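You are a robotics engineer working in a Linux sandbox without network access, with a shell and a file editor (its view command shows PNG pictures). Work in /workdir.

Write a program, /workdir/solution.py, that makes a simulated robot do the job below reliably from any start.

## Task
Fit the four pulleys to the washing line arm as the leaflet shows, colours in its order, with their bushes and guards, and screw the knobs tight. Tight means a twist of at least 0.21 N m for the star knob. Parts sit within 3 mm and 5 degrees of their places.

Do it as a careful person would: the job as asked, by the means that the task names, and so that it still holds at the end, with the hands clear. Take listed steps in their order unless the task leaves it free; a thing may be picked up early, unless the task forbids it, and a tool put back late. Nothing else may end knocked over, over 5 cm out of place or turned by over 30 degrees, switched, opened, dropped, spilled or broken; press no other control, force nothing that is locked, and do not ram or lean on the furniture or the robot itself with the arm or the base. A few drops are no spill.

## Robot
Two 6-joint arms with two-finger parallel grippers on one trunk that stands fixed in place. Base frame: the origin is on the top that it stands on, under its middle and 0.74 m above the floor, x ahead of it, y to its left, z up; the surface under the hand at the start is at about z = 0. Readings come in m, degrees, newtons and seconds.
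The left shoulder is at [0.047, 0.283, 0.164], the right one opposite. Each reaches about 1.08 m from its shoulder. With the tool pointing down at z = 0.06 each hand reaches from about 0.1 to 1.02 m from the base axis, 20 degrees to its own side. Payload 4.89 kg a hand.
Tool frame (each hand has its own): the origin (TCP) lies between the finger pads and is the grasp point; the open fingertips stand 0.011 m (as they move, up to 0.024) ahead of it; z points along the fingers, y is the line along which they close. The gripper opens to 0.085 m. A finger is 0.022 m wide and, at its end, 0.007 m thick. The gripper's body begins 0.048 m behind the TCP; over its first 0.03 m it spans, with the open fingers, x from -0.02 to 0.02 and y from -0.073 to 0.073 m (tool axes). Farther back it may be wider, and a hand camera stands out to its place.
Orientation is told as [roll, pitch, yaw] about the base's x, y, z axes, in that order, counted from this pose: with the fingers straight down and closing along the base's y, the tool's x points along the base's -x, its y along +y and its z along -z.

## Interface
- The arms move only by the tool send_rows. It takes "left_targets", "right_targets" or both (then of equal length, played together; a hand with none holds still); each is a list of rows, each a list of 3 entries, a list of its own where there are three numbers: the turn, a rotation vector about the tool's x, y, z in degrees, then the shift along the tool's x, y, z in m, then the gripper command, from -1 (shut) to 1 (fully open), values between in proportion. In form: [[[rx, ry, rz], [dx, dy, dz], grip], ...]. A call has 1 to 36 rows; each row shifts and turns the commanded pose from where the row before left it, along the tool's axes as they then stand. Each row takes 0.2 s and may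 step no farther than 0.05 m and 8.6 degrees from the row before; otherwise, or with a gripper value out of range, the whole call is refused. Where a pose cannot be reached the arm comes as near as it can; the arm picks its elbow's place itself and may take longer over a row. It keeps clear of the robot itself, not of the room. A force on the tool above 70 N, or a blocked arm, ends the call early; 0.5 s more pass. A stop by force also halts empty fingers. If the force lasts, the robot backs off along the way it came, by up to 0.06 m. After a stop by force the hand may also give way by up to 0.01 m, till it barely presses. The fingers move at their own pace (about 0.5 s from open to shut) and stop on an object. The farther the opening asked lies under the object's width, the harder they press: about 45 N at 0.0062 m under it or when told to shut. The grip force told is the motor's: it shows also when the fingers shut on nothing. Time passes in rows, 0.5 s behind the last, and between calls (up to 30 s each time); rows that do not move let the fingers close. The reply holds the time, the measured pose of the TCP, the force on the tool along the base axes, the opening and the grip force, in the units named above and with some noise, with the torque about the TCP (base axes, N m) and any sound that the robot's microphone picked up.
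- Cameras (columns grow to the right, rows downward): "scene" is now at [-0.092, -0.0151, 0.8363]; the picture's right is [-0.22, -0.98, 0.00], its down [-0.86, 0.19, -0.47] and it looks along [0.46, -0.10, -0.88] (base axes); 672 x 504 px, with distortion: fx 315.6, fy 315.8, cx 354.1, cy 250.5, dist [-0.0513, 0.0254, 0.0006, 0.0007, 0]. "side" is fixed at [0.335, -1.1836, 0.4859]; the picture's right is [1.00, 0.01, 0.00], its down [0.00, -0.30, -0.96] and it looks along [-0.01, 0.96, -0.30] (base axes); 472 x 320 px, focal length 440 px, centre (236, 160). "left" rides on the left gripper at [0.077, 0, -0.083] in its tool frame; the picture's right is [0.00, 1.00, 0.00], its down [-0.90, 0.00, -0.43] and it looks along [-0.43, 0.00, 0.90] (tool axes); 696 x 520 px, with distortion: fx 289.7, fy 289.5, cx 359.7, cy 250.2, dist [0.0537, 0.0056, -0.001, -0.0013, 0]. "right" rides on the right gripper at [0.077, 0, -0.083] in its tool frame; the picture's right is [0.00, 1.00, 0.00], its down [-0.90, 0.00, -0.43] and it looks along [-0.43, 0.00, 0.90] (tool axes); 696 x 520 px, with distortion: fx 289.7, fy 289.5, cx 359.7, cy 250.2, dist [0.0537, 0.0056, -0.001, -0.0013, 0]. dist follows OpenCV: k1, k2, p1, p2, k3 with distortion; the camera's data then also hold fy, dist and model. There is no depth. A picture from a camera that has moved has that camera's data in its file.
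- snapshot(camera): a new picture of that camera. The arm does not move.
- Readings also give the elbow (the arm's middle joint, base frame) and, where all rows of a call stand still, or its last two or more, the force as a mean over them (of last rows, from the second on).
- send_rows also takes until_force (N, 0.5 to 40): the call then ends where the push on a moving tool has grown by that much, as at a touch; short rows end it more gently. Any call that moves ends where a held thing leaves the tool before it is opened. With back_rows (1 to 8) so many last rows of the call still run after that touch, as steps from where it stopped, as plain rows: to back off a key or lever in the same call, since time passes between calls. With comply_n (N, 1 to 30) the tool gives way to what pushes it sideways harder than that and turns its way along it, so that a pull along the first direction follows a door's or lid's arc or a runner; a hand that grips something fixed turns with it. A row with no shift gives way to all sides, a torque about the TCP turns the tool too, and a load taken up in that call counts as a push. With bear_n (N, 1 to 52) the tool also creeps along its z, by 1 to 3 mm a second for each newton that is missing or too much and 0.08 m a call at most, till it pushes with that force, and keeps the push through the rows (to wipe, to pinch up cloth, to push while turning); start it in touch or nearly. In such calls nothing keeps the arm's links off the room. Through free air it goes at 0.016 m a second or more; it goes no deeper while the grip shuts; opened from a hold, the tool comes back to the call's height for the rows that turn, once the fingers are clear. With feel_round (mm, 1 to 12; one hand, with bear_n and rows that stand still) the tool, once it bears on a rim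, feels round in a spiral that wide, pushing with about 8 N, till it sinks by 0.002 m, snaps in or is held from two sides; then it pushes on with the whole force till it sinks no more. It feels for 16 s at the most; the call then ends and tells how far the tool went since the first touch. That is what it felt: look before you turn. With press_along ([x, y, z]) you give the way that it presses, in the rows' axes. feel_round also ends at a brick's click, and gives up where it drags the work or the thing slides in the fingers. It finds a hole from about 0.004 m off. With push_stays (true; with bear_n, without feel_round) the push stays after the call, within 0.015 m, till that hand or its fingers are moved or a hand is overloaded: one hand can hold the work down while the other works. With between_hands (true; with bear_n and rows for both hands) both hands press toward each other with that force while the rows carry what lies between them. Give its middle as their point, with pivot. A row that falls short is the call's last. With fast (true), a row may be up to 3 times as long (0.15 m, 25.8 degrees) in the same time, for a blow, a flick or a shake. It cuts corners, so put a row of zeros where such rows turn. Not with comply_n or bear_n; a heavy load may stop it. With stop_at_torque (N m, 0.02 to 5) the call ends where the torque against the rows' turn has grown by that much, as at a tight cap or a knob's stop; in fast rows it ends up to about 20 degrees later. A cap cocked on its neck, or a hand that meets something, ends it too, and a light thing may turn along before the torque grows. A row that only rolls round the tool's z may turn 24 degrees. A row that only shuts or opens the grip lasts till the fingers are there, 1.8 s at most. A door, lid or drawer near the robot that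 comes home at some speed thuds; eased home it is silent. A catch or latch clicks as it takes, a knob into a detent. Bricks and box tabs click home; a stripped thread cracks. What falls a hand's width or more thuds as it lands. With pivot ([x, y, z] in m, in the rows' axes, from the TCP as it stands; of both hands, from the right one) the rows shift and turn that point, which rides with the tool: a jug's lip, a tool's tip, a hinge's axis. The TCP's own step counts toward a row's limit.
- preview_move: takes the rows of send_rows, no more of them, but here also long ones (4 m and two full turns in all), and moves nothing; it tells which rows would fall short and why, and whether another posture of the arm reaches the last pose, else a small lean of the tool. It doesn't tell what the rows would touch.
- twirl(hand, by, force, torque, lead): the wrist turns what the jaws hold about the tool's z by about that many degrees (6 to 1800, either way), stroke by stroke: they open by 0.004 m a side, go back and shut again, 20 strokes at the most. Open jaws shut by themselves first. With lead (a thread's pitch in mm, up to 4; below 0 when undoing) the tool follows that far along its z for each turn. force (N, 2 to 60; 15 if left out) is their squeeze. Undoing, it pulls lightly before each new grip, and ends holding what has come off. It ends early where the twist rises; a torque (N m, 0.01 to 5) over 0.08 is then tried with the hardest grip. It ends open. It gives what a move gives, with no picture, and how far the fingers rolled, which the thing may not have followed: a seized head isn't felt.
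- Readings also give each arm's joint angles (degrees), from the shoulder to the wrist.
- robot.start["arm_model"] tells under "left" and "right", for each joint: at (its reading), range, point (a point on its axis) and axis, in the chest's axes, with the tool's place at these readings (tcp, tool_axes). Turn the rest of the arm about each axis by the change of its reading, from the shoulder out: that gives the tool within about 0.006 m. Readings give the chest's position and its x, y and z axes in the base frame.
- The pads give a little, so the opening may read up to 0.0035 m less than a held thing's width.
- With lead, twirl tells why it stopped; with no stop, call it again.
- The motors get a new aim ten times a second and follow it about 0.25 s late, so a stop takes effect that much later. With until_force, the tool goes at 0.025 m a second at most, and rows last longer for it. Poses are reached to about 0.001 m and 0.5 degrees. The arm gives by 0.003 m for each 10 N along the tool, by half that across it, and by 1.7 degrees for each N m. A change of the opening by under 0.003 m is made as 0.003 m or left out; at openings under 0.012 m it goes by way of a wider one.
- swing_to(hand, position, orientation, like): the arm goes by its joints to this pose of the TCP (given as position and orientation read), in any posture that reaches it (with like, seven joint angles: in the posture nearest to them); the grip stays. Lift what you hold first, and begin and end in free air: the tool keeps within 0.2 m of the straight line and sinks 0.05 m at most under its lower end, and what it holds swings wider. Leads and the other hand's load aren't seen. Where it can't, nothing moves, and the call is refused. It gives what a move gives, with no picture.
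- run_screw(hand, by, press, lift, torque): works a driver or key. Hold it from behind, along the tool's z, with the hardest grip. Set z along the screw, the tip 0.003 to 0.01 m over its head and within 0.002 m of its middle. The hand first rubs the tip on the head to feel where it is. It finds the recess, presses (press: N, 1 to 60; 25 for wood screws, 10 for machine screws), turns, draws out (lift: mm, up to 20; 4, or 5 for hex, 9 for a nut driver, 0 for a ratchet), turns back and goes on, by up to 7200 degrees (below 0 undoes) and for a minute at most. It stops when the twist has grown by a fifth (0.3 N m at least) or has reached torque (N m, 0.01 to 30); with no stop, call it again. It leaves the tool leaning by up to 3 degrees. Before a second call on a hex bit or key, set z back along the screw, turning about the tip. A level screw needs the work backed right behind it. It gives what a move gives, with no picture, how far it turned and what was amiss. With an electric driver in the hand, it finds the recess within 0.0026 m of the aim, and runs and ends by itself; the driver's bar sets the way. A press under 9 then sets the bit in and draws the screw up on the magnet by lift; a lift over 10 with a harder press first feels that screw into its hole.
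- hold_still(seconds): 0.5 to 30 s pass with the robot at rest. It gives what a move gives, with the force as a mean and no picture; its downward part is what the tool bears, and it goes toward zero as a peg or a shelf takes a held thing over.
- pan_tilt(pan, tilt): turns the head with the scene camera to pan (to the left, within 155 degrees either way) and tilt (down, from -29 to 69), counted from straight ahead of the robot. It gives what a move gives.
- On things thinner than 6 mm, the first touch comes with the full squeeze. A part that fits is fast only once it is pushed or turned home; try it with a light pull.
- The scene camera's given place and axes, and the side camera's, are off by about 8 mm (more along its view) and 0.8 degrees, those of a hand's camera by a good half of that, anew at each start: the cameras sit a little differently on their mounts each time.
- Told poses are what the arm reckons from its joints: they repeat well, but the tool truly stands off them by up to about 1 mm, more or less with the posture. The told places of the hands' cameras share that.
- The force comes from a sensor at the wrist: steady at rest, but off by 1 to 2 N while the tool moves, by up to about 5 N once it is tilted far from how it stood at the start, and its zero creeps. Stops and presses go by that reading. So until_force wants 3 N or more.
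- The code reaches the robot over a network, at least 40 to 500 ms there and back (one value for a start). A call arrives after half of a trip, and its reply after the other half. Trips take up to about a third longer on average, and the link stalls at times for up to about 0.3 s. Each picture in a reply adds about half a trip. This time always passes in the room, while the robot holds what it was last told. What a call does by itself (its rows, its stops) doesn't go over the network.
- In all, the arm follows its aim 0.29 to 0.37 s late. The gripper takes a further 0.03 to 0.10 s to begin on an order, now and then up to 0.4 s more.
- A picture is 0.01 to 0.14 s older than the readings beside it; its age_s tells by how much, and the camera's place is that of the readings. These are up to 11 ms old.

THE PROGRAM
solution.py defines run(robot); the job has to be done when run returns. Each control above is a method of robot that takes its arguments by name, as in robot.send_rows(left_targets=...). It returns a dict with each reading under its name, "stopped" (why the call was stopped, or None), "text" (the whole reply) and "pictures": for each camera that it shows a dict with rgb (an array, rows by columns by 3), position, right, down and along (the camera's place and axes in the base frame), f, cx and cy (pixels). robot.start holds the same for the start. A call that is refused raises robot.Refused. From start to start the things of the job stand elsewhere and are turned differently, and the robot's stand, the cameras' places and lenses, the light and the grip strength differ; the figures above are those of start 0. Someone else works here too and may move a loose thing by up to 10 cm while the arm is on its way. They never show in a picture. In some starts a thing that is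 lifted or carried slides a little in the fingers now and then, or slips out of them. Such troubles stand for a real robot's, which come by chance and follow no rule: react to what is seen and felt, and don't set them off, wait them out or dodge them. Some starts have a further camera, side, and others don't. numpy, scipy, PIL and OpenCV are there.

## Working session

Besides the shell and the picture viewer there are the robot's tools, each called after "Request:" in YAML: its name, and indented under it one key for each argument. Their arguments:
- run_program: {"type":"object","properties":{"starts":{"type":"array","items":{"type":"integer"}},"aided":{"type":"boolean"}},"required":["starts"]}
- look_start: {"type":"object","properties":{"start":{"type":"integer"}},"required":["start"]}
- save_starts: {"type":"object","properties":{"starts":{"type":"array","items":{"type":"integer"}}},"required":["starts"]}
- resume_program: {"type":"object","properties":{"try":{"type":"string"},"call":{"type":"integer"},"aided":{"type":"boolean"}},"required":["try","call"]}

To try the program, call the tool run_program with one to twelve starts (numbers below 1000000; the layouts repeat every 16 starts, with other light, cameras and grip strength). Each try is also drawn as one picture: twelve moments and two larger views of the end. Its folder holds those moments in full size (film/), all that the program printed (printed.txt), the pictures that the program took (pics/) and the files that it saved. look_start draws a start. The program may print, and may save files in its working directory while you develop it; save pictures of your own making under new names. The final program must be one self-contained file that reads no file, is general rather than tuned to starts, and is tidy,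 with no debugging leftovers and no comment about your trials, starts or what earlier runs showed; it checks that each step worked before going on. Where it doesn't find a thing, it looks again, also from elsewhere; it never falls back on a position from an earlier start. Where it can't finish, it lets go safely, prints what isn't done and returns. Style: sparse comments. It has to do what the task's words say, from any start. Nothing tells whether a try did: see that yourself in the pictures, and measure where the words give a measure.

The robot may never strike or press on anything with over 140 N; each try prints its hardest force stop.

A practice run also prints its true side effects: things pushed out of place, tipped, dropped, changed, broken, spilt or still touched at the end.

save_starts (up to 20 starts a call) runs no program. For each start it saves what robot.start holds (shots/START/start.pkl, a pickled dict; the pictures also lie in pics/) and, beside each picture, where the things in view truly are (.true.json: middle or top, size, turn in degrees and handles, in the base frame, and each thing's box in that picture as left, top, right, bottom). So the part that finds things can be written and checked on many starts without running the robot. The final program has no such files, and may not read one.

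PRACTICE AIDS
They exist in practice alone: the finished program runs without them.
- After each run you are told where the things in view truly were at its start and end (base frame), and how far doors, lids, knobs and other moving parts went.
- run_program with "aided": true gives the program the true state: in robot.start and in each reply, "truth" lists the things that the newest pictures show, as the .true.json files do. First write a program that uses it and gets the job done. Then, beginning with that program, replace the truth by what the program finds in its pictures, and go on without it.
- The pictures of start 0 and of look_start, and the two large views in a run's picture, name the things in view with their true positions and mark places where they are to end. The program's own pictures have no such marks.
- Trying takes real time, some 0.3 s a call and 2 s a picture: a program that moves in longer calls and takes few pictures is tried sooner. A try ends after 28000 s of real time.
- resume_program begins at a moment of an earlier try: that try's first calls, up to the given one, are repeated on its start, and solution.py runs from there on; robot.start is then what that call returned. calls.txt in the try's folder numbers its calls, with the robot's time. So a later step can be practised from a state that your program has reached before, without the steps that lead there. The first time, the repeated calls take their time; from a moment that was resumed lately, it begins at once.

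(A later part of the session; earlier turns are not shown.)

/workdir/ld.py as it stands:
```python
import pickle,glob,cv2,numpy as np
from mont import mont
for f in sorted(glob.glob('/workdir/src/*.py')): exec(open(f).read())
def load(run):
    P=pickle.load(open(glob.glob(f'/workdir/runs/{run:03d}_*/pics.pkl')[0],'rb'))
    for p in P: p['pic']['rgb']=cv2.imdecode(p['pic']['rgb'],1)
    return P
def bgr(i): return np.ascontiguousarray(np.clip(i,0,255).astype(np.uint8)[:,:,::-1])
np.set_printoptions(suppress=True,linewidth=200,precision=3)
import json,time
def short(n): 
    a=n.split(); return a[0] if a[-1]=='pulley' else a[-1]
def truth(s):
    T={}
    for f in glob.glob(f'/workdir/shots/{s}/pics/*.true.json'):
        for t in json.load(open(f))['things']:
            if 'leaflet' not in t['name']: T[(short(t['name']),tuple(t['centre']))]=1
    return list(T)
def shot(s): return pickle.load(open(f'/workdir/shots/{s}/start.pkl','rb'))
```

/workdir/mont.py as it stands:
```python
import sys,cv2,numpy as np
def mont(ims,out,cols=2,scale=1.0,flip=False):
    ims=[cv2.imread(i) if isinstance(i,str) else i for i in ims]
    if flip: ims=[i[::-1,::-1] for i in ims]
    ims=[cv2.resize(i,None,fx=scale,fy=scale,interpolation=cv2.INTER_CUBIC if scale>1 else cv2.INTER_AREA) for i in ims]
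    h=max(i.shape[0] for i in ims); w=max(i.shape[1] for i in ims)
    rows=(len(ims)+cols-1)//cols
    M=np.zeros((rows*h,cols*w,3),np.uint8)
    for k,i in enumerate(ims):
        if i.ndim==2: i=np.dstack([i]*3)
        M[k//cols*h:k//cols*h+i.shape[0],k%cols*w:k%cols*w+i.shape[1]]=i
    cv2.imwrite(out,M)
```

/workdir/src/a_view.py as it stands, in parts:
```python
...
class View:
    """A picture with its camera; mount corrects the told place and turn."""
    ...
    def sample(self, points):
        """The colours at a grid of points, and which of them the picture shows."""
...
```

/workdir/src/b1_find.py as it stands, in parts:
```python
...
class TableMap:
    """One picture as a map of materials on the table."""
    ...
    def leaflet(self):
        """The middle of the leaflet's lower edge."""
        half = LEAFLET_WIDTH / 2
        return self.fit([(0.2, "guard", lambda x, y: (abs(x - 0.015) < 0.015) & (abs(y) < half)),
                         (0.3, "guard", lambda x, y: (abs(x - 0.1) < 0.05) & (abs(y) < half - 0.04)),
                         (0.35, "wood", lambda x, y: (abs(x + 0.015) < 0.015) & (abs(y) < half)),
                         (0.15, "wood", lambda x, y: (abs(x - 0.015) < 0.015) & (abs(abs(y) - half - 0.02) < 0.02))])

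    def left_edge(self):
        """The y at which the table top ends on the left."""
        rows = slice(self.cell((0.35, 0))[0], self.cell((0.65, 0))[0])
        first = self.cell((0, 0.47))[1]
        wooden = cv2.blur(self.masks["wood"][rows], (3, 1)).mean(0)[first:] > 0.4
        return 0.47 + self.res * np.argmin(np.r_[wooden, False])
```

```bash
cd /workdir && cat shots/0/pics/000_scene.true.json | head -c 2500; echo; cat exp2.py | head -80; cat runs/004_start0/log.txt | cut -c1-220 | head -70
```

```text
{"time_s": 0.0, "things": [{"name": "brass bush", "centre": [0.431, 0.262, 0.011], "size": [0.026, 0.026, 0.022], "yaw": -167.0, "tilt": 0, "foot_top_z": [0.0, 0.022], "box": [220, 250, 228, 259]}, {"name": "green pulley", "centre": [0.268, 0.24, 0.009], "size": [0.052, 0.051, 0.017], "yaw": 111.0, "tilt": 0, "foot_top_z": [0.0, 0.017], "box": [223, 293, 243, 313]}, {"name": "line guard", "centre": [0.302, -0.312, 0.008], "size": [0.059, 0.059, 0.016], "yaw": -36.0, "tilt": 0, "foot_top_z": [0.0, 0.016], "box": [409, 246, 429, 265]}, {"name": "brass bush", "centre": [0.44, -0.004, 0.011], "size": [0.026, 0.026, 0.022], "yaw": -180.0, "tilt": 0, "foot_top_z": [0.0, 0.022], "box": [306, 231, 315, 240]}, {"name": "red pulley", "centre": [0.346, 0.384, 0.009], "size": [0.052, 0.051, 0.017], "yaw": -63.0, "tilt": 0, "foot_top_z": [0.0, 0.017], "box": [171, 278, 192, 297]}, {"name": "line guard", "centre": [0.113, -0.151, 0.008], "size": [0.059, 0.059, 0.016], "yaw": -170.0, "tilt": 0, "foot_top_z": [0.0, 0.016], "box": [372, 317, 395, 340]}, {"name": "brass bush", "centre": [0.529, 0.002, 0.011], "size": [0.026, 0.026, 0.022], "yaw": 157.0, "tilt": 0, "foot_top_z": [0.0, 0.022], "box": [300, 208, 309, 218]}, {"name": "blue pulley", "centre": [0.581, 0.186, 0.009],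 "size": [0.052, 0.051, 0.017], "yaw": -157.0, "tilt": 0, "foot_top_z": [0.0, 0.017], "box": [238, 202, 255, 218]}, {"name": "line guard", "centre": [0.416, -0.292, 0.008], "size": [0.059, 0.059, 0.016], "yaw": -105.0, "tilt": 0, "foot_top_z": [0.0, 0.016], "box": [392, 218, 411, 234]}, {"name": "brass bush", "centre": [0.421, 0.046, 0.011], "size": [0.026, 0.026, 0.022], "yaw": 30.0, "tilt": 0, "foot_top_z": [0.0, 0.022], "box": [291, 239, 300, 248]}, {"name": "yellow pulley", "centre": [0.16, 0.033, 0.009], "size": [0.052, 0.051, 0.017], "yaw": 97.0, "tilt": 0, "foot_top_z": [0.0, 0.017], "box": [302, 315, 322, 335]}, {"name": "line guard", "centre": [0.173, -0.333, 0.008], "size": [0.059, 0.059, 0.016], "yaw": -98.0, "tilt": 0, "foot_top_z": [0.0, 0.016], "box": [429, 283, 450, 303]}, {"name": "star knob", "centre": [0.394, -0.207, 0.01], "size": [0.032, 0.032, 0.019], "yaw": -78.0, "tilt": 0, "foot_top_z": [0.0, 0.019], "box": [372, 230, 383, 241]}, {"name": "star knob", "centre": [0.235, 0.061, 0.01], "size": [0.032, 0.032, 0.019], "yaw": 119.0, "tilt": 0, "foot_top_z": [0.0, 0.019], "box": [292, 294, 304, 307]}, {"name": "star knob", "centre": [0.435, -0.102, 0.01], "size": [0.032, 0.032, 0.019],

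def run(robot):
    L = Hand(robot, 'left'); R = Hand(robot, 'right')
    for h in (L, R): h.move([(pose([0.42, 0.3 * h.side, 0.55]), FAST)], 0.045)
    robot.snapshot(camera='scene'); robot.snapshot(camera='side')
    robot.pan_tilt(pan=0, tilt=66); robot.snapshot(camera='scene')
    def prev(h, path):
        rows, _ = h.rows([(q, 0.2) for q in path], turn=30)
        return robot.r.preview_move(**{h.name + '_targets': rows})['text']
    def code(t):
        if 'every row' in t: return '#'
        return 'p' if 'another posture' in t else '.' if 'no clear' in t else '?'
    texts = set()
    R.move([(pose([0.36, -0.33, 0.10]), FAST)])
    for r in (0.11, 0.125, 0.14, 0.16, 0.18, 0.20, 0.22, 0.24):
        az = np.radians(25); xy = np.array([0.06, -0.42]) + r * np.array([np.cos(az), np.sin(az)])
        print('r', r)
        for tilt in (0, 15, 25, 35, 45, 55, -25):
            line = ''
            for rel in (-90, -70, -50, -30, -10, 10, 30, 60):
                # wrist leans towards azimuth 25+rel
                if tilt >= 0: yaw, pitch = (25 + rel) + 180, -tilt
                else: yaw, pitch = 25 + rel, -tilt
                if yaw > 165: yaw -= 360
                t = prev(R, [pose([0.36, -0.33, 0.10], yaw, pitch), pose(at(xy, 0.025), yaw, pitch)])
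                line += code(t); texts.add(t.split(': ')[-1].split(';')[0])
            print('  ', tilt, line)
    print(texts)
  #1 2s send_ l  [399.8, 449.4, 299.4] [-0.2, -0.1, 0.0] F [0.1, -0.5, 0.1] Mz 0.01 w85.1 0.1 
bush
  #2 6s send_ r  [439.9, -3.0, 100.1] [0.0, 0.0, 0.1] F [0.0, -0.1, -0.2] Mz 0.0 w40.6 0.1 
  #3 pic 0 right
  #4 10s send_ r  [439.6, -2.8, 60.3] [-0.2, 0.1, -70.1] F [-0.5, 0.2, 0.2] Mz 0.0 w40.6 0.1 
  #5 pic 1 right
  #6 16s send_ r  [439.5, -2.8, 60.7] [-0.1, 0.0, 69.8] F [-0.4, 0.1, 0.1] Mz -0.02 w40.6 0.1 
  #7 pic 2 right
  #8 21s send_ r  [439.2, -3.1, 30.9] [-0.2, 0.0, -0.1] F [-0.5, 0.3, 0.0] Mz 0.0 w40.6 0.1 
  #9 pic 3 right
  #10 23s send_ r  [439.2, -3.0, 30.8] [-0.2, 0.0, -0.1] F [-0.4, 0.5, 0.3] Mz -0.01 w13.1 44.7 
  #11 pic 4 right
  #12 28s send_ r  [304.2, -78.5, 99.4] [-0.2, 0.0, -0.1] F [0.0, 0.3, 0.0] Mz 0.0 w13.1 44.6 
  #13 pic 5 right
offset (0, 0)
  #14 30s send_ r  [304.3, -78.5, 98.6] [-0.2, 0.0, -0.1] F [-0.8, 0.2, 0.2] Mz 0.01 w13.1 44.5 
  #15 32s send_ r {'until_force': 5} [304.5, -79.2, 94.9] [-0.2, 0.0, -0.1] F [-0.7, -0.4, -0.7] Mz -0.01 w13.1 44.5 {'stopped': "stopped in row 4 (right hand): the force on the tool changed by as much as was asked; the 
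offset (0, 1)
  #16 34s send_ r  [304.7, -77.3, 98.2] [0.3, -0.1, -0.1] F [-0.7, 0.4, -0.5] Mz -0.02 w13.1 44.9 
  #17 36s send_ r {'until_force': 5} [304.9, -77.5, 97.0] [0.3, -0.1, -0.1] F [-0.3, 0.4, 0.3] Mz -0.02 w13.1 44.7 {'stopped': "stopped in row 3 (right hand): the force on the tool changed by as much as was asked; the co
offset (0, 2)
  #18 38s send_ r  [305.1, -77.2, 97.8] [-0.2, 0.0, 0.4] F [-0.1, 0.4, -0.6] Mz -0.03 w13.1 44.7 
  #19 39s send_ r {'until_force': 5} [305.2, -77.3, 96.9] [-0.2, 0.0, 0.4] F [0.2, 0.4, 0.4] Mz -0.01 w13.1 44.9 {'stopped': "stopped in row 3 (right hand): the force on the tool changed by as much as was asked; the comm
offset (0, -1)
  #20 42s send_ r  [304.3, -79.5, 97.6] [0.3, -0.1, -0.3] F [-0.7, 0.3, -0.3] Mz -0.01 w13.1 45.2 
  #21 44s send_ r {'until_force': 5} [304.4, -79.5, 86.4] [0.3, -0.1, -0.3] F [-0.3, -0.1, -0.5] Mz -0.01 w13.1 44.8 
offset (0, -2)
  #22 46s send_ r  [304.0, -80.8, 98.2] [0.3, -0.1, -0.3] F [-0.5, 0.4, -0.3] Mz -0.02 w13.1 45.3 
  #23 48s send_ r {'until_force': 5} [304.4, -80.6, 86.0] [0.3, -0.1, -0.3] F [-0.4, 0.2, -0.3] Mz 0.0 w13.1 45.3 
offset (1, 0)
  #24 50s send_ r  [305.6, -79.0, 97.9] [0.3, -0.1, -0.3] F [-0.2, 0.1, -0.6] Mz 0.0 w13.1 44.6 
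  #25 52s send_ r {'until_force': 5} [305.1, -79.6, 95.1] [0.2, 0.0, -0.3] F [-1.4, -1.9, -1.5] Mz -0.01 w13.1 44.7 {'stopped': "stopped in row 4 (right hand): the force on the tool changed by as much as was asked; the c
offset (2, 0)
  #26 54s send_ r  [306.7, -77.9, 98.8] [-0.2, 0.0, 0.2] F [-0.4, 0.6, -0.5] Mz 0.0 w13.1 44.7 
  #27 56s send_ r {'until_force': 5} [306.7, -78.0, 97.0] [-0.2, 0.0, 0.2] F [-0.5, 0.4, 0.6] Mz -0.01 w13.1 44.8 {'stopped': "stopped in row 3 (right hand): the force on the tool changed by as much as was asked; the com
offset (-1, 0)
  #28 58s send_ r  [304.3, -78.5, 97.9] [0.3, -0.1, -0.3] F [-0.8, 0.4, -0.1] Mz -0.01 w13.1 44.9 
  #29 59s send_ r {'until_force': 5} [304.5, -79.5, 94.8] [0.2, -0.1, -0.3] F [-0.5, -0.8, -0.5] Mz -0.01 w13.1 44.8 {'stopped': "stopped in row 4 (right hand): the force on the tool changed by as much as was asked; the 
offset (-2, 0)
  #30 61s send_ r  [302.6, -78.4, 98.4] [-0.3, 0.0, 0.2] F [-0.3, 0.1, -0.2] Mz -0.01 w13.1 45.4 
  #31 63s send_ r {'until_force': 5} [302.4, -78.6, 96.8] [-0.3, 0.0, 0.2] F [0.2, 0.2, 0.7] Mz 0.0 w13.1 44.8 {'stopped': "stopped in row 3 (right hand): the force on the tool changed by as much as was asked; the comman
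offset (2, 2)
  #32 65s send_ r  [306.3, -77.0, 97.8] [0.3, 0.4, -0.3] F [-0.7, 0.2, -0.3] Mz 0.0 w13.1 44.8 
  #33 67s send_ r {'until_force': 5} [306.4, -76.8, 97.0] [0.3, 0.4, -0.3] F [-0.2, 0.2, 1.1] Mz 0.01 w13.1 44.8 {'stopped': "stopped in row 3 (right hand): the force on the tool changed by as much as was asked; the comm
  #34 pic 6 right
  #35 76s send_ r {'bear_n': 8, 'feel_round': 5} [304.8, -79.8, 50.4] [-0.1, 0.1, -0.1] F [-0.9, 0.1, 0.4] Mz -0.01 w13.1 44.7 {'stopped': 'stopped in row 3 (right hand): it sank and bears again, or is held from two side
.5871]
right joints allow a turn about the tool's z of: [140.0, -210.0]
the right tool went since the first touch: [-0.0017, -0.003, -0.0463]
chest position: [0.0001, -0.0, 0.1641]
chest axes: [[1.0, 0.0, 0.0], [0.0, 1.0, 0.0], [0.0, 0.0, 1.0]]
head pan, tilt: [-12.5, 61.8]
stopped in row 3 (right hand): it sank and bears again, or is held from two sides; the commanded pose is now the measured one
  #36 pic 7 right
  #37 78s send_ r {'until_force': 8} [304.9, -79.6, 50.4] [-0.1, 0.0, -0.1] F [-0.5, 0.1, 0.1] Mz 0.0 w13.1 44.8 {'stopped': "stopped in row 3 (right hand): the force on the tool changed by as much as was asked; the comm
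  #38 pic 8 right
  #39 80s send_ r  [305.1, -78.7, 50.5] [-0.1, 0.1, -0.1] F [-0.4, 0.1, -0.6] Mz 0.0 w40.3 0.0 
  #40 83s send_ r  [304.9, -79.0, 109.8] [-0.1, 0.0, -0.1] F [-0.6, 0.2, -1.0] Mz -0.02 w40.3 0.1 
  #41 pic 9 right
pulley
  #42 86s send_ r  [159.5, 33.9, 100.2] [0.1, 0.0, -0.1] F [-0.4, 0.4, -0.1] Mz 0.0 w75.2 0.0 
  #43 pic 10 right
  #44 91s send_ r  [160.0, 34.4, 60.5] [0.1, 0.3, -69.9] F [-0.6, -0.1, 0.1] Mz -0.02 w75.2 0.0 
  #45 pic 11 right
  #46 97s send_ r  [160.3, 34.5, 60.3] [0.1, -0.1, 70.2] F [-0.3, -0.2, -0.1] Mz -0.02 w75.2 0.1 
  #47 pic 12 right
  #48 102s send_ r  [160.4, 34.1, 22.9] [0.0, -0.1, 0.0] F [-0.6, 0.6, -0.6] Mz 0.0 w75.2 0.0 
  #49 pic 13 right
  #50 105s send_ r  [160.4, 34.1, 23.0] [-0.1, -0.1, 0.0] F [-0.4, 0.4, -0.5] Mz 0.01 w51.2 44.8 
  #51 pic 14 right
```

View /workdir/start0/pics/000_scene.png

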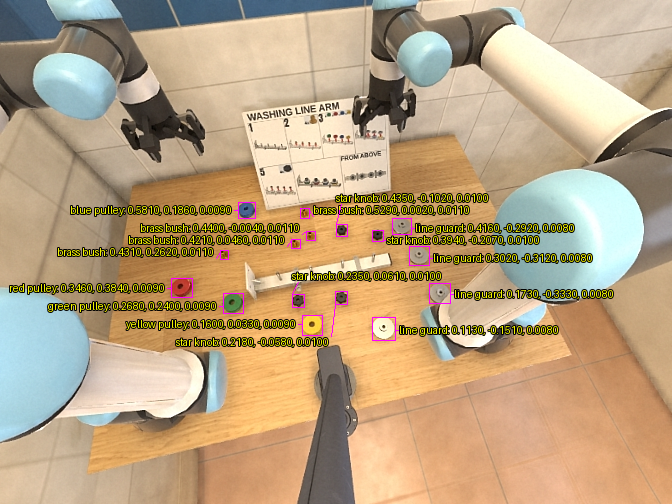

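```bash
cd /workdir && python -c "
import json
for t in json.load(open('shots/0/pics/000_scene.true.json'))['things'][15:]: print(t)
import pickle
s=pickle.load(open('shots/0/start.pkl','rb')); print(s.keys()); print(s['arm_model']['right']); print(s['arm_model']['left'])
" | cut -c1-1500
cat > lay.py <<'E'
from ld import *
import pickle
L={}
for s in range(36):
    st=shot(s); v=View(st['pictures']['scene']); m=TableMap(v,0.02,0.004)
    bar=m.bar(); leaf=TableMap(v,0.01,0.004).leaflet()
    L[s]=dict(bar=bar,leaf=leaf,edge=TableMap(v,0.0,0.004).left_edge(),parts=truth(s))
pickle.dump(L,open('lay.pkl','wb'))
E
python lay.py; python - <<'E'
import pickle,numpy as np
L=pickle.load(open('/workdir/lay.pkl','rb'))
for s in range(36):
    l=L[s]; print(s,len(l['parts']),np.round(l['bar'][0],3),round(np.degrees(l['bar'][1])),np.round(l['leaf'][0],2),round(np.degrees(l['leaf'][1])),'edge-bar %.3f'%(l['edge']-l['bar'][0][1]))
E
```

```text
{'name': 'star knob', 'centre': [0.218, -0.058, 0.01], 'size': [0.032, 0.032, 0.019], 'yaw': 99.0, 'tilt': 0, 'foot_top_z': [0.0, 0.019], 'box': [335, 291, 347, 304]}
dict_keys(['stopped', 'text', 't', 'left_position', 'left_orientation', 'left_force', 'left_moment', 'left_grip_width', 'left_grasp_force', 'left_joint angles', 'left_elbow', 'right_position', 'right_orientation', 'right_force', 'right_moment', 'right_grip_width', 'right_grasp_force', 'right_joint angles', 'right_elbow', 'chest position', 'chest axes', 'head pan, tilt', 'pictures', 'arm_model'])
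{'at': [7.06, -2.42, 0.0, 97.48, 95.05, 89.97, 7.0], 'range': [[-170.0, 170.0], [-95.0, 112.0], [0.0, 0.0], [2.0, 164.0], [-66.0, 273.0], [-170.0, 170.0], [-175.0, 175.0]], 'point': [[0.06, -0.42, 0.0], [0.043, -0.283, 0.0], [0.043, -0.283, 0.0], [0.0413, -0.4153, 0.4247], [0.4288, -0.3673, 0.3901], [0.4132, -0.2412, 0.3901], [0.5125, -0.2289, 0.2901]], 'axis': [[0.0, 0.0, 1.0], [-0.1229, 0.9924, 0.0], [0.0, 0.0, 0.0], [-0.1229, 0.9924, 0.0], [0.1229, -0.9924, 0.0], [-0.9924, -0.1229, 0.0001], [-0.0002, 0.0006, -1.0]], 'slides': [False, False, False, False, False, False, False], 'tcp': [0.5124, -0.2288, 0.1481], 'tool_axes': [[-1.0, -0.001, 0.0002], [-0.001, 1.0, 0.0006], [-0.0002, 0.0006, -1.0]]}
{'at': [5.27, -4.43, 0.0, 95.01, 90.54, 90.0, 5.26], 'range': [[-170.0, 170.0], [-95.0, 112.0], [0.0, 0.0], [2.0, 164.0], [-66.0, 273.0], [-170.0, 170.0], [-175.0, 175.0]], 'point': [[0.06, 0.42, 0.0], [0.0473, 0.2826, 0.0], [0.0473, 0.2826, 0.0], [0.0267, 0.416, 0.4238], [0.417, 0.3801, 0.4198], [0.4054, 0.2536, 0.4198], [0.5049, 0.2444, 0.3197]], 'axis': [[0.0, 0.0, -1.0], [0.0918, 0.9958, 0.0], [0.0, 0.0, 0.0], [0.0918, 0.9958, 0.0], [-0.0918, -0.9958, 0.0], [0.9958, -0.0918, -0.0007], [0.0006, -0.0001, 1.0]], 'slides': [False, False, False, False, False, False, False], 'tcp': [0.5048, 0.2445, 0.1777], 'tool_axes': [[-1.0, 0.0001, 0.0006], [0.0001, 1.0, 0.0001], [-0.0006, 0.0001, -1.0]]}
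0 16 [0.288 0.002] -1 [ 0.54 -0.08] 0 edge-bar 0.592
1 16 [ 0.316 -0.102] -1 [ 0.57 -0.11] 0 edge-bar 0.600
2 16 [0.244 0.042] 1 [0.48 0.06] 2 edge-bar 0.588
3 15 [ 0.292 -0.026] 1 [ 0.53 -0.01] 0 edge-bar 0.588
4 16 [ 0.3   -0.114] 1 [ 0.53 -0.15] 5 edge-bar 0.604
5 16 [ 0.3  -0.11] 1 [ 0.55 -0.23] -3 edge-bar 0.592
6 16 [ 0.308 -0.01 ] -1 [ 0.56 -0.12] -2 edge-bar 0.596
7 16 [ 0.288 -0.006] 1 [0.53 0.  ] -3 edge-bar 0.592
8 16 [0.312 0.09 ] -1 [0.56 0.14] 0 edge-bar 0.576
9 16 [ 0.296 -0.11 ] 1 [ 0.54 -0.2 ] -2 edge-bar 0.612
10 16 [ 0.296 -0.002] 1 [ 0.53 -0.11] -1 edge-bar 0.600
11 16 [ 0.304 -0.122] 1 [ 0.56 -0.2 ] 3 edge-bar 0.600
12 16 [0.312 0.098] 1 [0.57 0.13] -2 edge-bar 0.560
13 16 [ 0.312 -0.11 ] 1 [ 0.56 -0.14] 2 edge-bar 0.596
14 16 [0.3   0.006] -1 [0.54 0.01] 0 edge-bar 0.580
15 16 [0.248 0.038] 1 [ 0.5  -0.03] 0 edge-bar 0.600
16 16 [ 0.312 -0.014] 1 [ 0.57 -0.09] 0 edge-bar 0.608
17 16 [ 0.304 -0.114] 1 [ 0.56 -0.12] 0 edge-bar 0.604
18 16 [0.244 0.042] 1 [0.48 0.06] 0 edge-bar 0.600
19 16 [0.304 0.002] 1 [0.55 0.01] 0 edge-bar 0.604
20 16 [ 0.308 -0.102] -1 [ 0.54 -0.14] 4 edge-bar 0.616
21 16 [ 0.3   -0.118] 1 [ 0.56 -0.23] -2 edge-bar 0.624
22 16 [ 0.296 -0.006] -1 [ 0.54 -0.11] -3 edge-bar 0.588
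23 15 [ 0.304 -0.018] -1 [ 0.56 -0.02] -4 edge-bar 0.600
24 16 [0.296 0.09 ] 1 [0.55 0.13] 0 edge-bar 0.596
25 16 [ 0.308 -0.11 ] 1 [ 0.56 -0.2 ] 0 edge-bar 0.616
26 16 [ 0.3   -0.018] 1 [ 0.53 -0.13] 0 edge-bar 0.596
27 16 [ 0.308 -0.13 ] 1 [ 0.56 -0.21] 2 edge-bar 0.604
28 16 [0.304 0.094] 1 [0.55 0.12] 0 edge-bar 0.548
29 16 [ 0.3   -0.134] 1 [ 0.55 -0.15] 0 edge-bar 0.604
30 16 [ 0.312 -0.022] 1 [ 0.55 -0.01] 0 edge-bar 0.604
31 16 [0.26  0.034] -1 [ 0.5  -0.05] 0 edge-bar 0.588
32 16 [ 0.308 -0.002] 1 [ 0.57 -0.07] 0 edge-bar 0.612
33 16 [ 0.296 -0.11 ] 1 [ 0.54 -0.11] 0 edge-bar 0.580
34 16 [0.256 0.042] 1 [0.49 0.06] 2 edge-bar 0.512
35 16 [ 0.304 -0.006] 1 [0.54 0.01] 0 edge-bar 0.588
```

```bash
cd /workdir && cat > layplot.py <<'E'
from ld import *
L=pickle.load(open('lay.pkl','rb'))
S=330
def draw(l,S=S):
    im=np.full((int(0.9*S),int(1.5*S),3),255,np.uint8)
    P=lambda p:(int((0.75-p[1])*S),int((0.8-p[0])*S))
    by=l['bar'][0][1]
    cv2.rectangle(im,P((0.77,by+.6)),P((-0.07,by-.6)),(200,230,245),-1)
    for y in (-.42,.42):
        cv2.circle(im,P((.06,y)),int(.075*S),(150,150,150),-1); cv2.circle(im,P((.06,y)),int(.26*S),(150,150,150),1)
    cv2.circle(im,P((0,0)),int(.055*S),(90,90,90),-1)
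    b=l['bar'][0]; cv2.rectangle(im,P(b+[.02,.2]),P(b-[.02,.2]),(120,120,120),1)
    f=l['leaf'][0]; cv2.rectangle(im,P(f+[.17,.21]),P(f-[0,.21]),(0,0,0),1)
    C=dict(bush=(0,140,200),guard=(170,170,170),knob=(0,0,0),red=(0,0,255),green=(0,160,0),blue=(255,0,0),yellow=(0,220,240))
    for n,c in l['parts']: cv2.circle(im,P(c),int(SHAPES[n].radius*S),C[n],-1)
    return im
if __name__=='__main__':
    ims=[]
    for s in range(16):
        im=draw(L[s]); cv2.putText(im,str(s),(5,20),0,.7,(0,0,0),2); ims.append(im)
    mont(ims,'v/a.png',4,1.0)
E
python layplot.py
```

```text
(no output)
```

View /workdir/v/a.png

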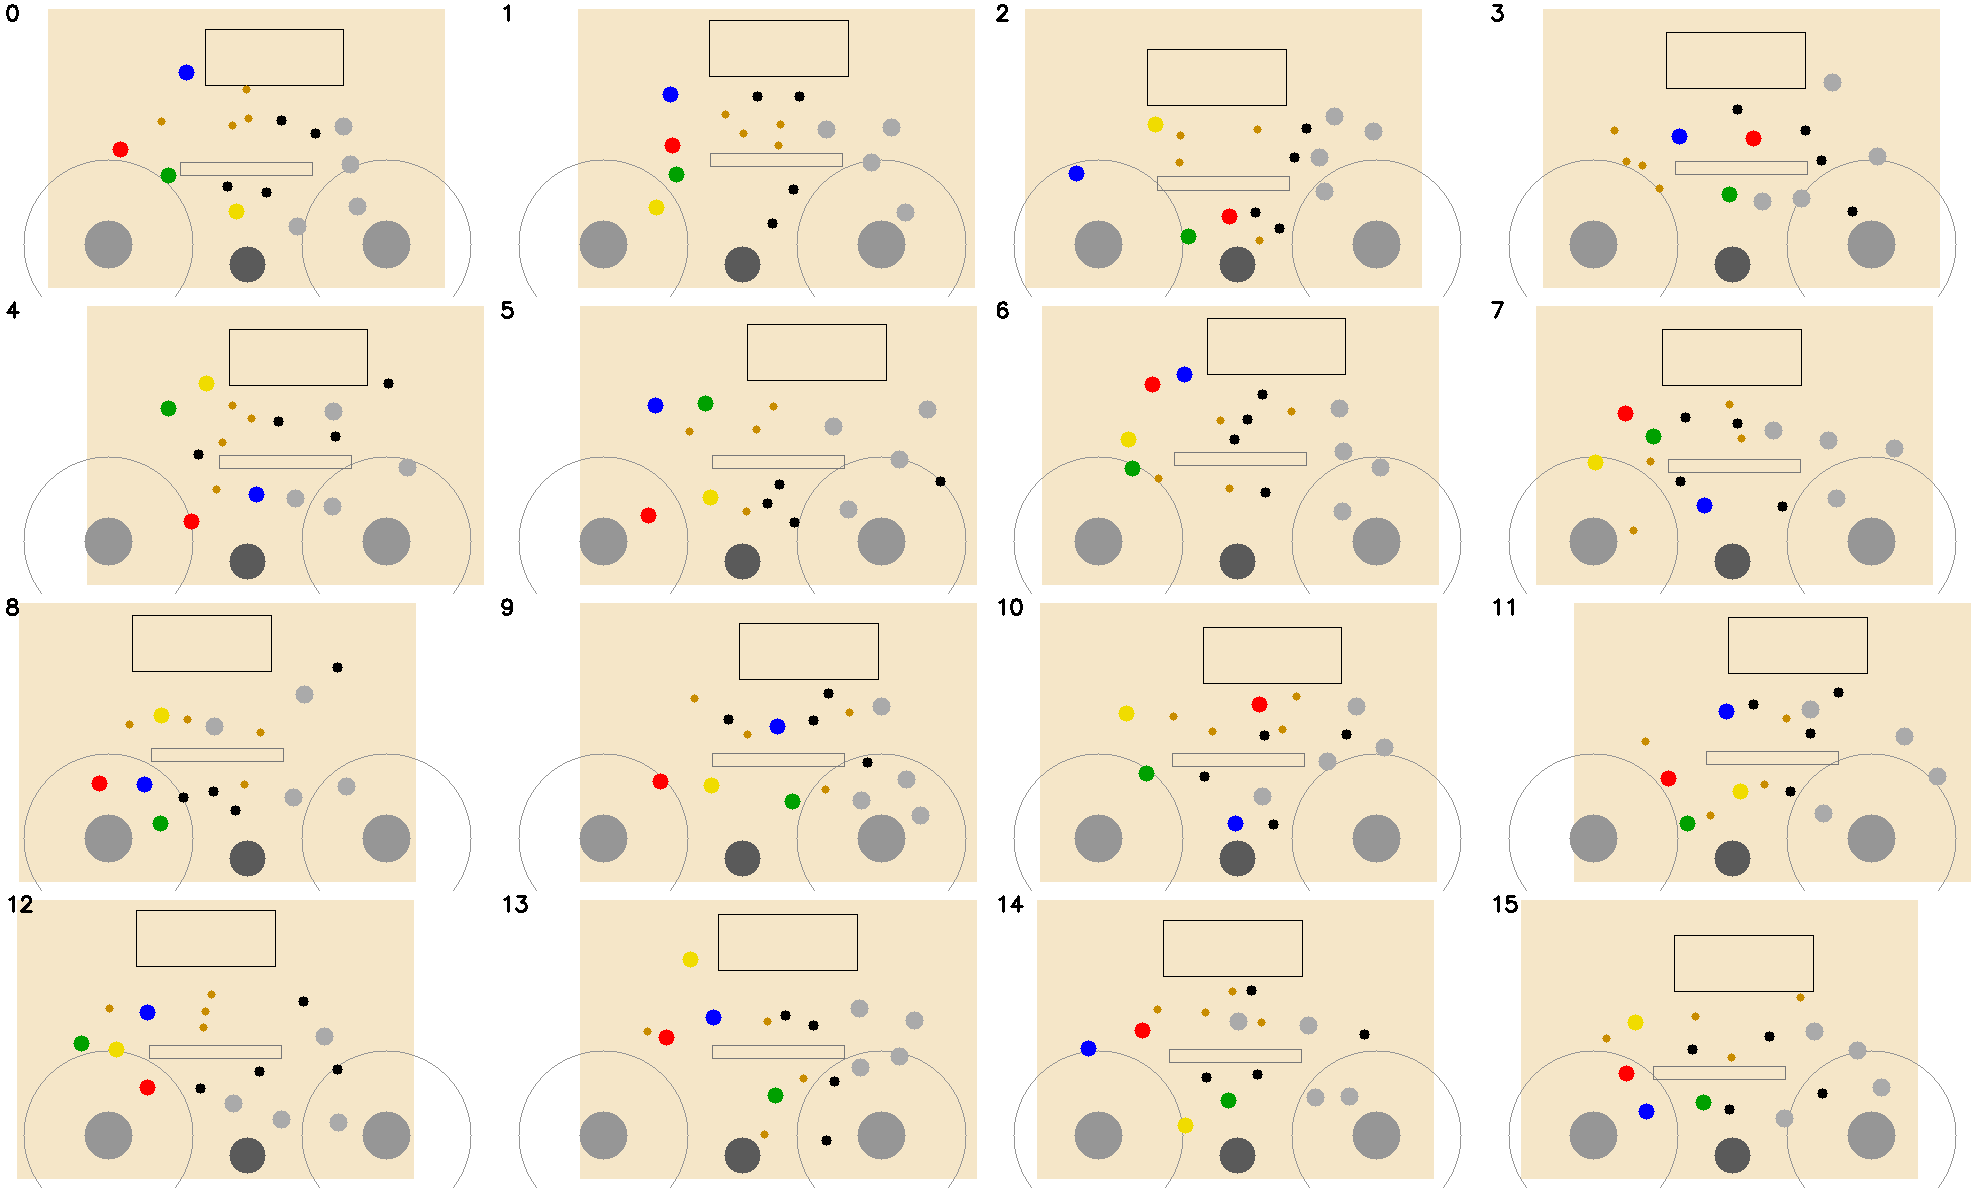

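```bash
cd /workdir
python - <<'E'
from ld import *
ims=[]
for s in (0,2,13,10,5,7,8,12):
    st=shot(s)
    if 'side' in st['pictures']:
        p=st['pictures']['side']; print(s,np.round(p['position'],2),p['rgb'].shape); ims.append(cv2.resize(bgr(p['rgb']),(944,640),interpolation=cv2.INTER_CUBIC))
mont(ims[:4],'v/a.png',2,1.0)
import json
for f in glob.glob('shots/0/pics/*.true.json'):
    print([t for t in json.load(open(f))['things'] if 'leaflet' in t['name']])
E
grep -n twirl runs/004_start0/log.txt | cut -c1-420
```

```text
0 [ 0.34 -1.18  0.49] (320, 472, 3)
2 [ 0.41 -0.95  0.35] (320, 472, 3)
13 [0.08 0.09 1.12] (320, 472, 3)
10 [ 0.19 -0.93  0.48] (320, 472, 3)
5 [ 0.55 -1.04  0.49] (320, 472, 3)
7 [ 0.6  -0.97  0.42] (320, 472, 3)
8 [ 0.45 -0.8   0.56] (320, 472, 3)
12 [ 0.59 -0.73  0.56] (320, 472, 3)
[]
[]
[]
[]
154:  #115 264s twirl r {'by': 360, 'force': 20, 'torque': 0.3, 'lead': 1.25} [304.9, -79.9, 93.0] [-0.3, 0.2, 0.0] F [-0.5, 0.0, -0.1] Mz 0.01 w45.4 0.1 {'fingers rolled': 360.0, 'strokes': 4}
156:  #117 295s twirl r {'by': 360, 'force': 20, 'torque': 0.3, 'lead': 1.25} [304.8, -80.1, 91.4] [-0.5, 0.6, -0.3] F [-0.4, -0.7, -0.8] Mz -0.02 w45.4 0.0 {'fingers rolled': 360.0, 'strokes': 4}
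158:  #119 362s twirl r {'by': 1800, 'force': 20, 'torque': 0.3, 'lead': 1.25} [305.2, -79.9, 88.8] [-0.1, -0.7, -120.0] F [-0.7, -0.6, -1.1] Mz -0.02 w45.4 0.1 {'fingers rolled': 1020.0, 'strokes': 7}
160:  #121 420s twirl r {'by': 1800, 'force': 20, 'torque': 0.3, 'lead': 1.25} [305.4, -79.9, 87.1] [0.3, 1.6, 47.9] F [-0.6, -0.6, -0.4] Mz 0.0 w45.4 0.0 {'stopped': 'the twist at the wrist rose to the torque asked for', 'fingers rolled': 541.0, 'strokes': 6}
162:  #123 432s twirl r {'by': 1800, 'force': 20, 'torque': 0.3, 'lead': 1.25} [305.5, -79.8, 87.0] [0.3, 1.7, 46.0] F [-0.5, -0.4, -1.0] Mz -0.03 w45.4 0.0 {'stopped': 'the twist at the wrist rose to the torque asked for', 'fingers rolled': 0.0, 'strokes': 2}
```

View /workdir/v/a.png

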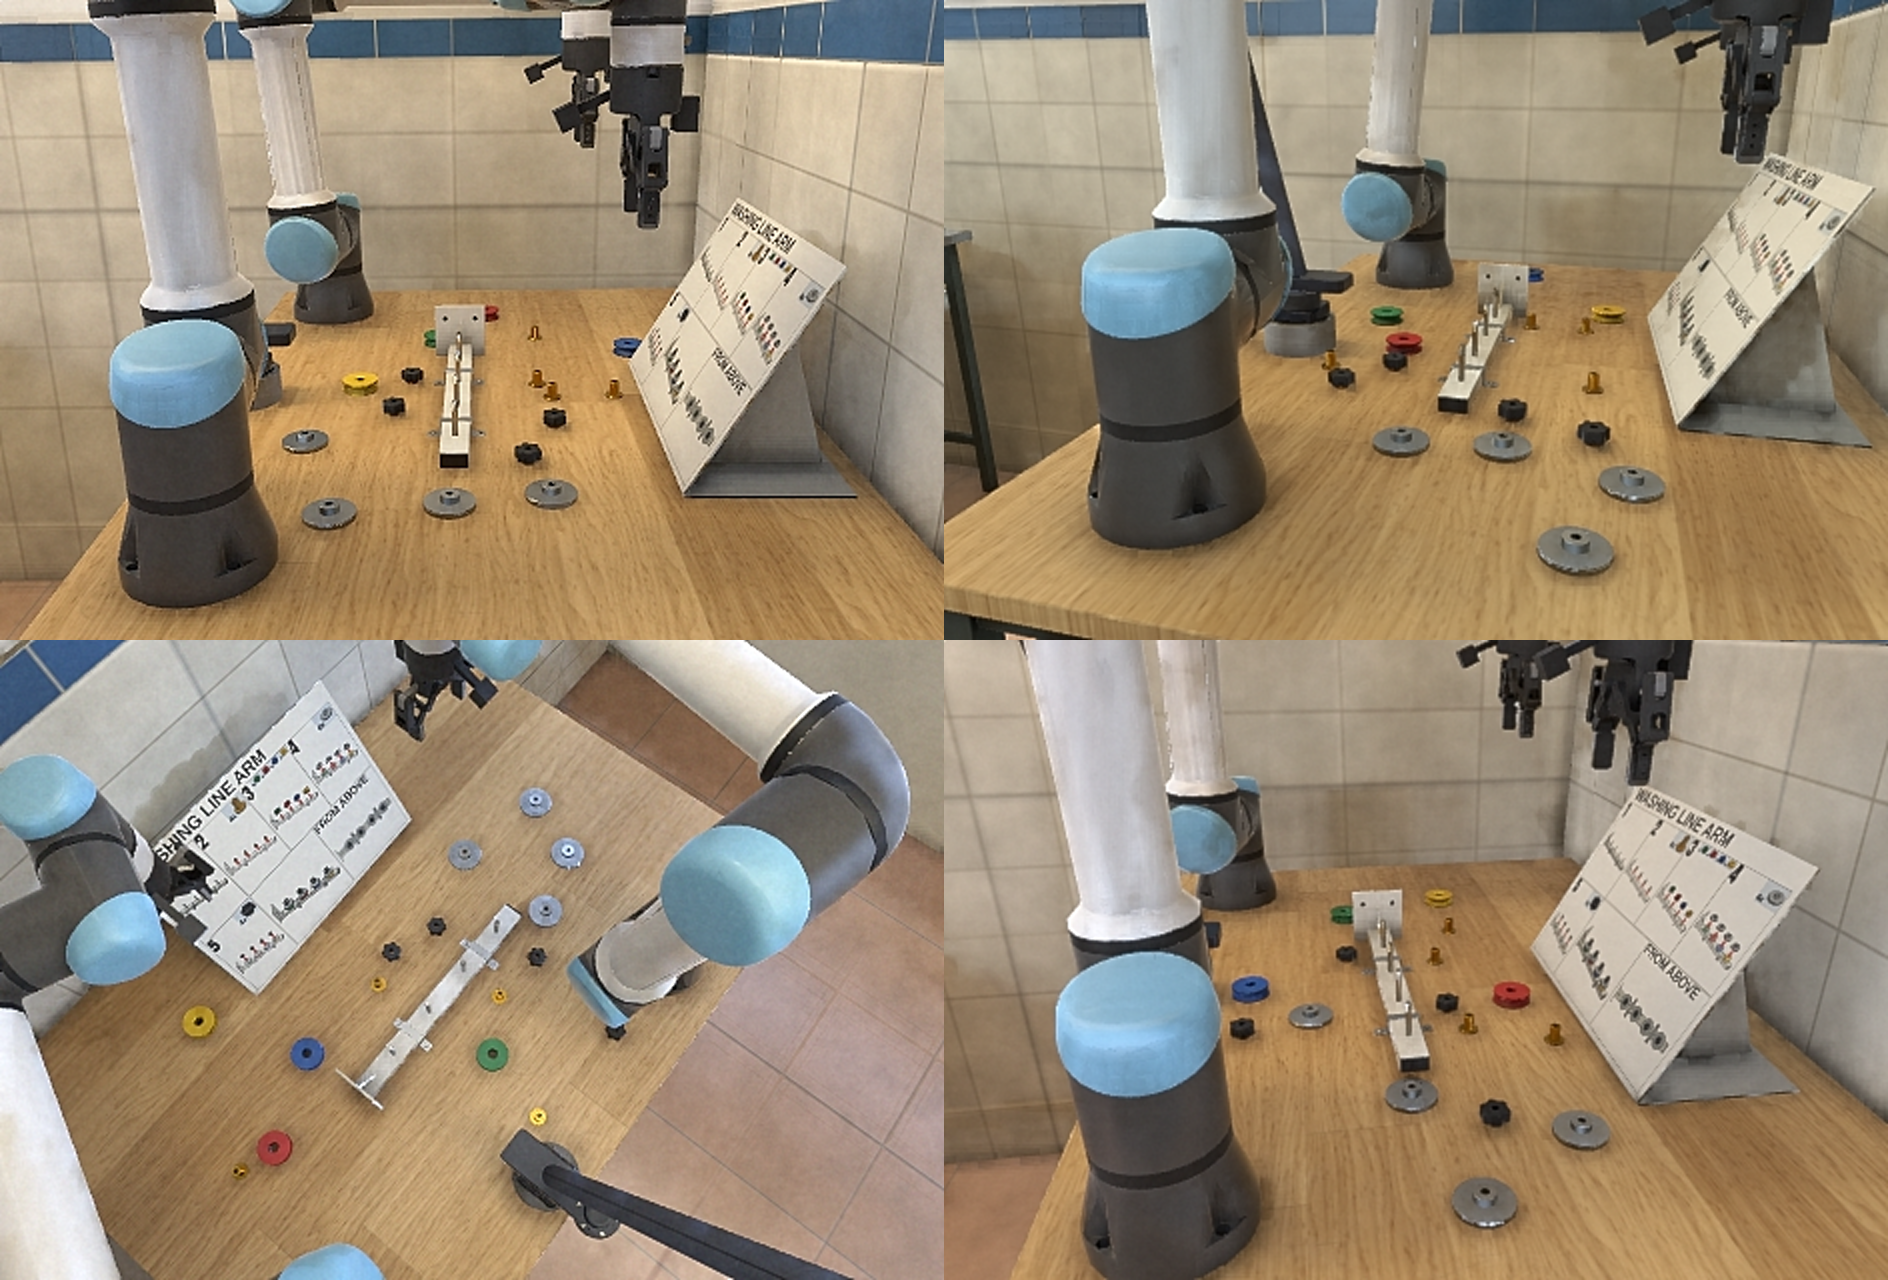

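```bash
cd /workdir && python - <<'E'
from ld import *
ims=[]
# orthographic-like resampling of the side picture in the tool's x-z plane, with a 2 cm grid
n=0
for s in range(36):
    st=shot(s)
    if 'side' not in st['pictures']: continue
    v=View(st['pictures']['side'])
    if v.p[1]>-0.5: continue
    for h in ('right','left'):
        tcp=np.array(st[h+'_position'])
        x,z=np.meshgrid(np.arange(-0.14,0.12,0.0007),np.arange(0.2,-0.05,-0.0007))
        img,sh=v.sample(tcp+np.dstack([x,0*x,z]))
        if sh.mean()>0.9 and n<4:
            n+=1
            im=bgr(255*(img/255)**0.6)
            im[(abs((x+0.01)%0.02-0.01)<0.0008)&(abs((z+0.01)%0.02-0.01)<0.0008)]=(0,0,255); im[np.hypot(x,z)<0.002]=(0,255,0); im[np.hypot(x+.077,z-.083)<0.002]=(0,255,0)
            ims.append(im); print(s,h,v.p)
n=0
for s in range(36):
    st=shot(s)
    if 'side' not in st['pictures']: continue
    v=View(st['pictures']['side'])
    if v.p[1]<-0.5 and v.p[0]>0.4 and n<4:
        n+=1
        x,z=np.meshgrid(np.arange(-0.26,0.26,0.0014),np.arange(0.45,-0.05,-0.0014))
        img,sh=v.sample(np.dstack([x,0*x,z])); im=bgr(255*(img/255)**0.6)
        im[(abs((x+0.025)%0.05-0.025)<0.0016)&(abs((z+0.025)%0.05-0.025)<0.0016)]=(0,0,255); im[np.hypot(x,z)<0.004]=(0,255,0)
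        ims.append(im); print(s,v.p,st['head pan, tilt'],st['pictures']['scene']['position'])
mont(ims,'v/a.png',4,1.0)
E
```

```text
0 right [ 0.335 -1.184  0.486]
0 left [ 0.335 -1.184  0.486]
1 right [ 0.353 -1.342  0.548]
1 left [ 0.353 -1.342  0.548]
2 [ 0.412 -0.947  0.354] [0.7, 65.9] [-0.096  0.001  0.832]
4 [ 0.583 -0.958  0.366] [-14.2, 64.7] [-0.097 -0.016  0.833]
5 [ 0.549 -1.044  0.487] [-20.8, 57.1] [-0.089 -0.027  0.842]
7 [ 0.603 -0.975  0.422] [2.1, 64.6] [-0.094  0.003  0.833]
```

View /workdir/v/a.png

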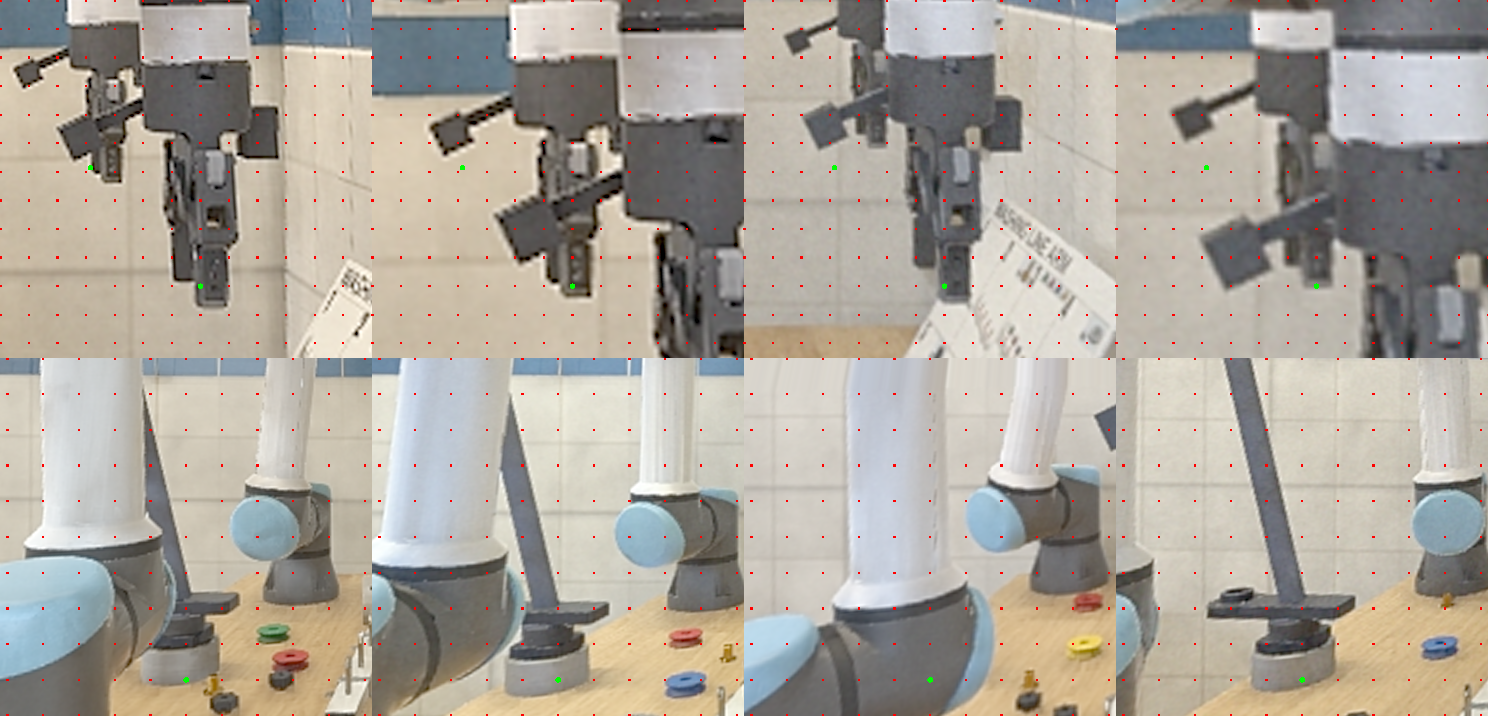

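```bash
cd /workdir
sed -n 135,165p runs/004_start0/log.txt | cut -c1-260; ls runs/004_start0 runs/004_start0/film | head -30; tail -20 runs/004_start0/printed.txt | cut -c1-200
```

```text
  #97 pic 26 right
  #98 204s send_ r  [304.7, -78.8, 68.3] [0.0, -0.1, 0.0] F [0.2, -0.2, 0.1] Mz 0.0 w44.8 0.1 
  #99 206s send_ r  [304.8, -77.9, 109.3] [0.2, 0.3, 0.0] F [-0.1, -0.2, -0.6] Mz -0.02 w44.8 0.1 
  #100 pic 27 right
knob
  #101 210s send_ r  [394.0, -205.6, 99.8] [-0.1, 0.1, 0.0] F [-0.2, -0.4, 0.3] Mz 0.01 w54.7 0.0 
  #102 pic 28 right
  #103 214s send_ r  [393.7, -205.5, 59.7] [-0.1, 0.0, -70.0] F [-0.4, -0.4, -0.2] Mz -0.01 w54.7 0.2 
  #104 pic 29 right
  #105 220s send_ r  [393.5, -205.3, 59.4] [0.0, 0.0, 70.0] F [-0.4, -0.1, -0.2] Mz 0.01 w54.7 0.1 
  #106 pic 30 right
  #107 225s send_ r  [394.0, -206.3, 28.9] [0.0, 0.0, 0.1] F [-0.3, 0.0, -0.5] Mz 0.01 w54.7 0.1 
  #108 pic 31 right
  #109 228s send_ r  [394.0, -206.2, 29.0] [-0.1, 0.0, 0.1] F [-0.4, 0.0, -0.2] Mz -0.01 w30.7 44.6 
  #110 pic 32 right
  #111 232s send_ r  [304.7, -77.8, 98.1] [-0.1, 0.0, 0.1] F [-0.7, -0.2, -0.4] Mz 0.0 w30.7 44.3 
  #112 pic 33 right
  #113 234s send_ r {'until_force': 5} [304.8, -78.6, 94.1] [-0.1, 0.0, 0.1] F [0.0, -0.4, -0.3] Mz -0.03 w30.7 44.5 {'stopped': "stopped in row 5 (right hand): the force on the tool changed by as much as was asked; the commanded pose now lies on the row's lin
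  #114 pic 34 right
  #115 264s twirl r {'by': 360, 'force': 20, 'torque': 0.3, 'lead': 1.25} [304.9, -79.9, 93.0] [-0.3, 0.2, 0.0] F [-0.5, 0.0, -0.1] Mz 0.01 w45.4 0.1 {'fingers rolled': 360.0, 'strokes': 4}
  #116 pic 35 right
  #117 295s twirl r {'by': 360, 'force': 20, 'torque': 0.3, 'lead': 1.25} [304.8, -80.1, 91.4] [-0.5, 0.6, -0.3] F [-0.4, -0.7, -0.8] Mz -0.02 w45.4 0.0 {'fingers rolled': 360.0, 'strokes': 4}
  #118 pic 36 right
  #119 362s twirl r {'by': 1800, 'force': 20, 'torque': 0.3, 'lead': 1.25} [305.2, -79.9, 88.8] [-0.1, -0.7, -120.0] F [-0.7, -0.6, -1.1] Mz -0.02 w45.4 0.1 {'fingers rolled': 1020.0, 'strokes': 7}
  #120 pic 37 right
  #121 420s twirl r {'by': 1800, 'force': 20, 'torque': 0.3, 'lead': 1.25} [305.4, -79.9, 87.1] [0.3, 1.6, 47.9] F [-0.6, -0.6, -0.4] Mz 0.0 w45.4 0.0 {'stopped': 'the twist at the wrist rose to the torque asked for', 'fingers rolled': 541.0, 'strokes': 6}
  #122 pic 38 right
  #123 432s twirl r {'by': 1800, 'force': 20, 'torque': 0.3, 'lead': 1.25} [305.5, -79.8, 87.0] [0.3, 1.7, 46.0] F [-0.5, -0.4, -1.0] Mz -0.03 w45.4 0.0 {'stopped': 'the twist at the wrist rose to the torque asked for', 'fingers rolled': 0.0, 'strokes': 2}
  #124 pic 39 right
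real 483 cpu 2
runs/004_start0:
calls.txt
film
film.png
log.txt
pics
pics.pkl
printed.txt
solution.py

runs/004_start0/film:
00_0s.png
01_22s.png
02_39s.png
03_58s.png
04_83s.png
05_102s.png
06_126s.png
07_153s.png
08_181s.png
09_214s.png
10_295s.png
11_433s.png
```

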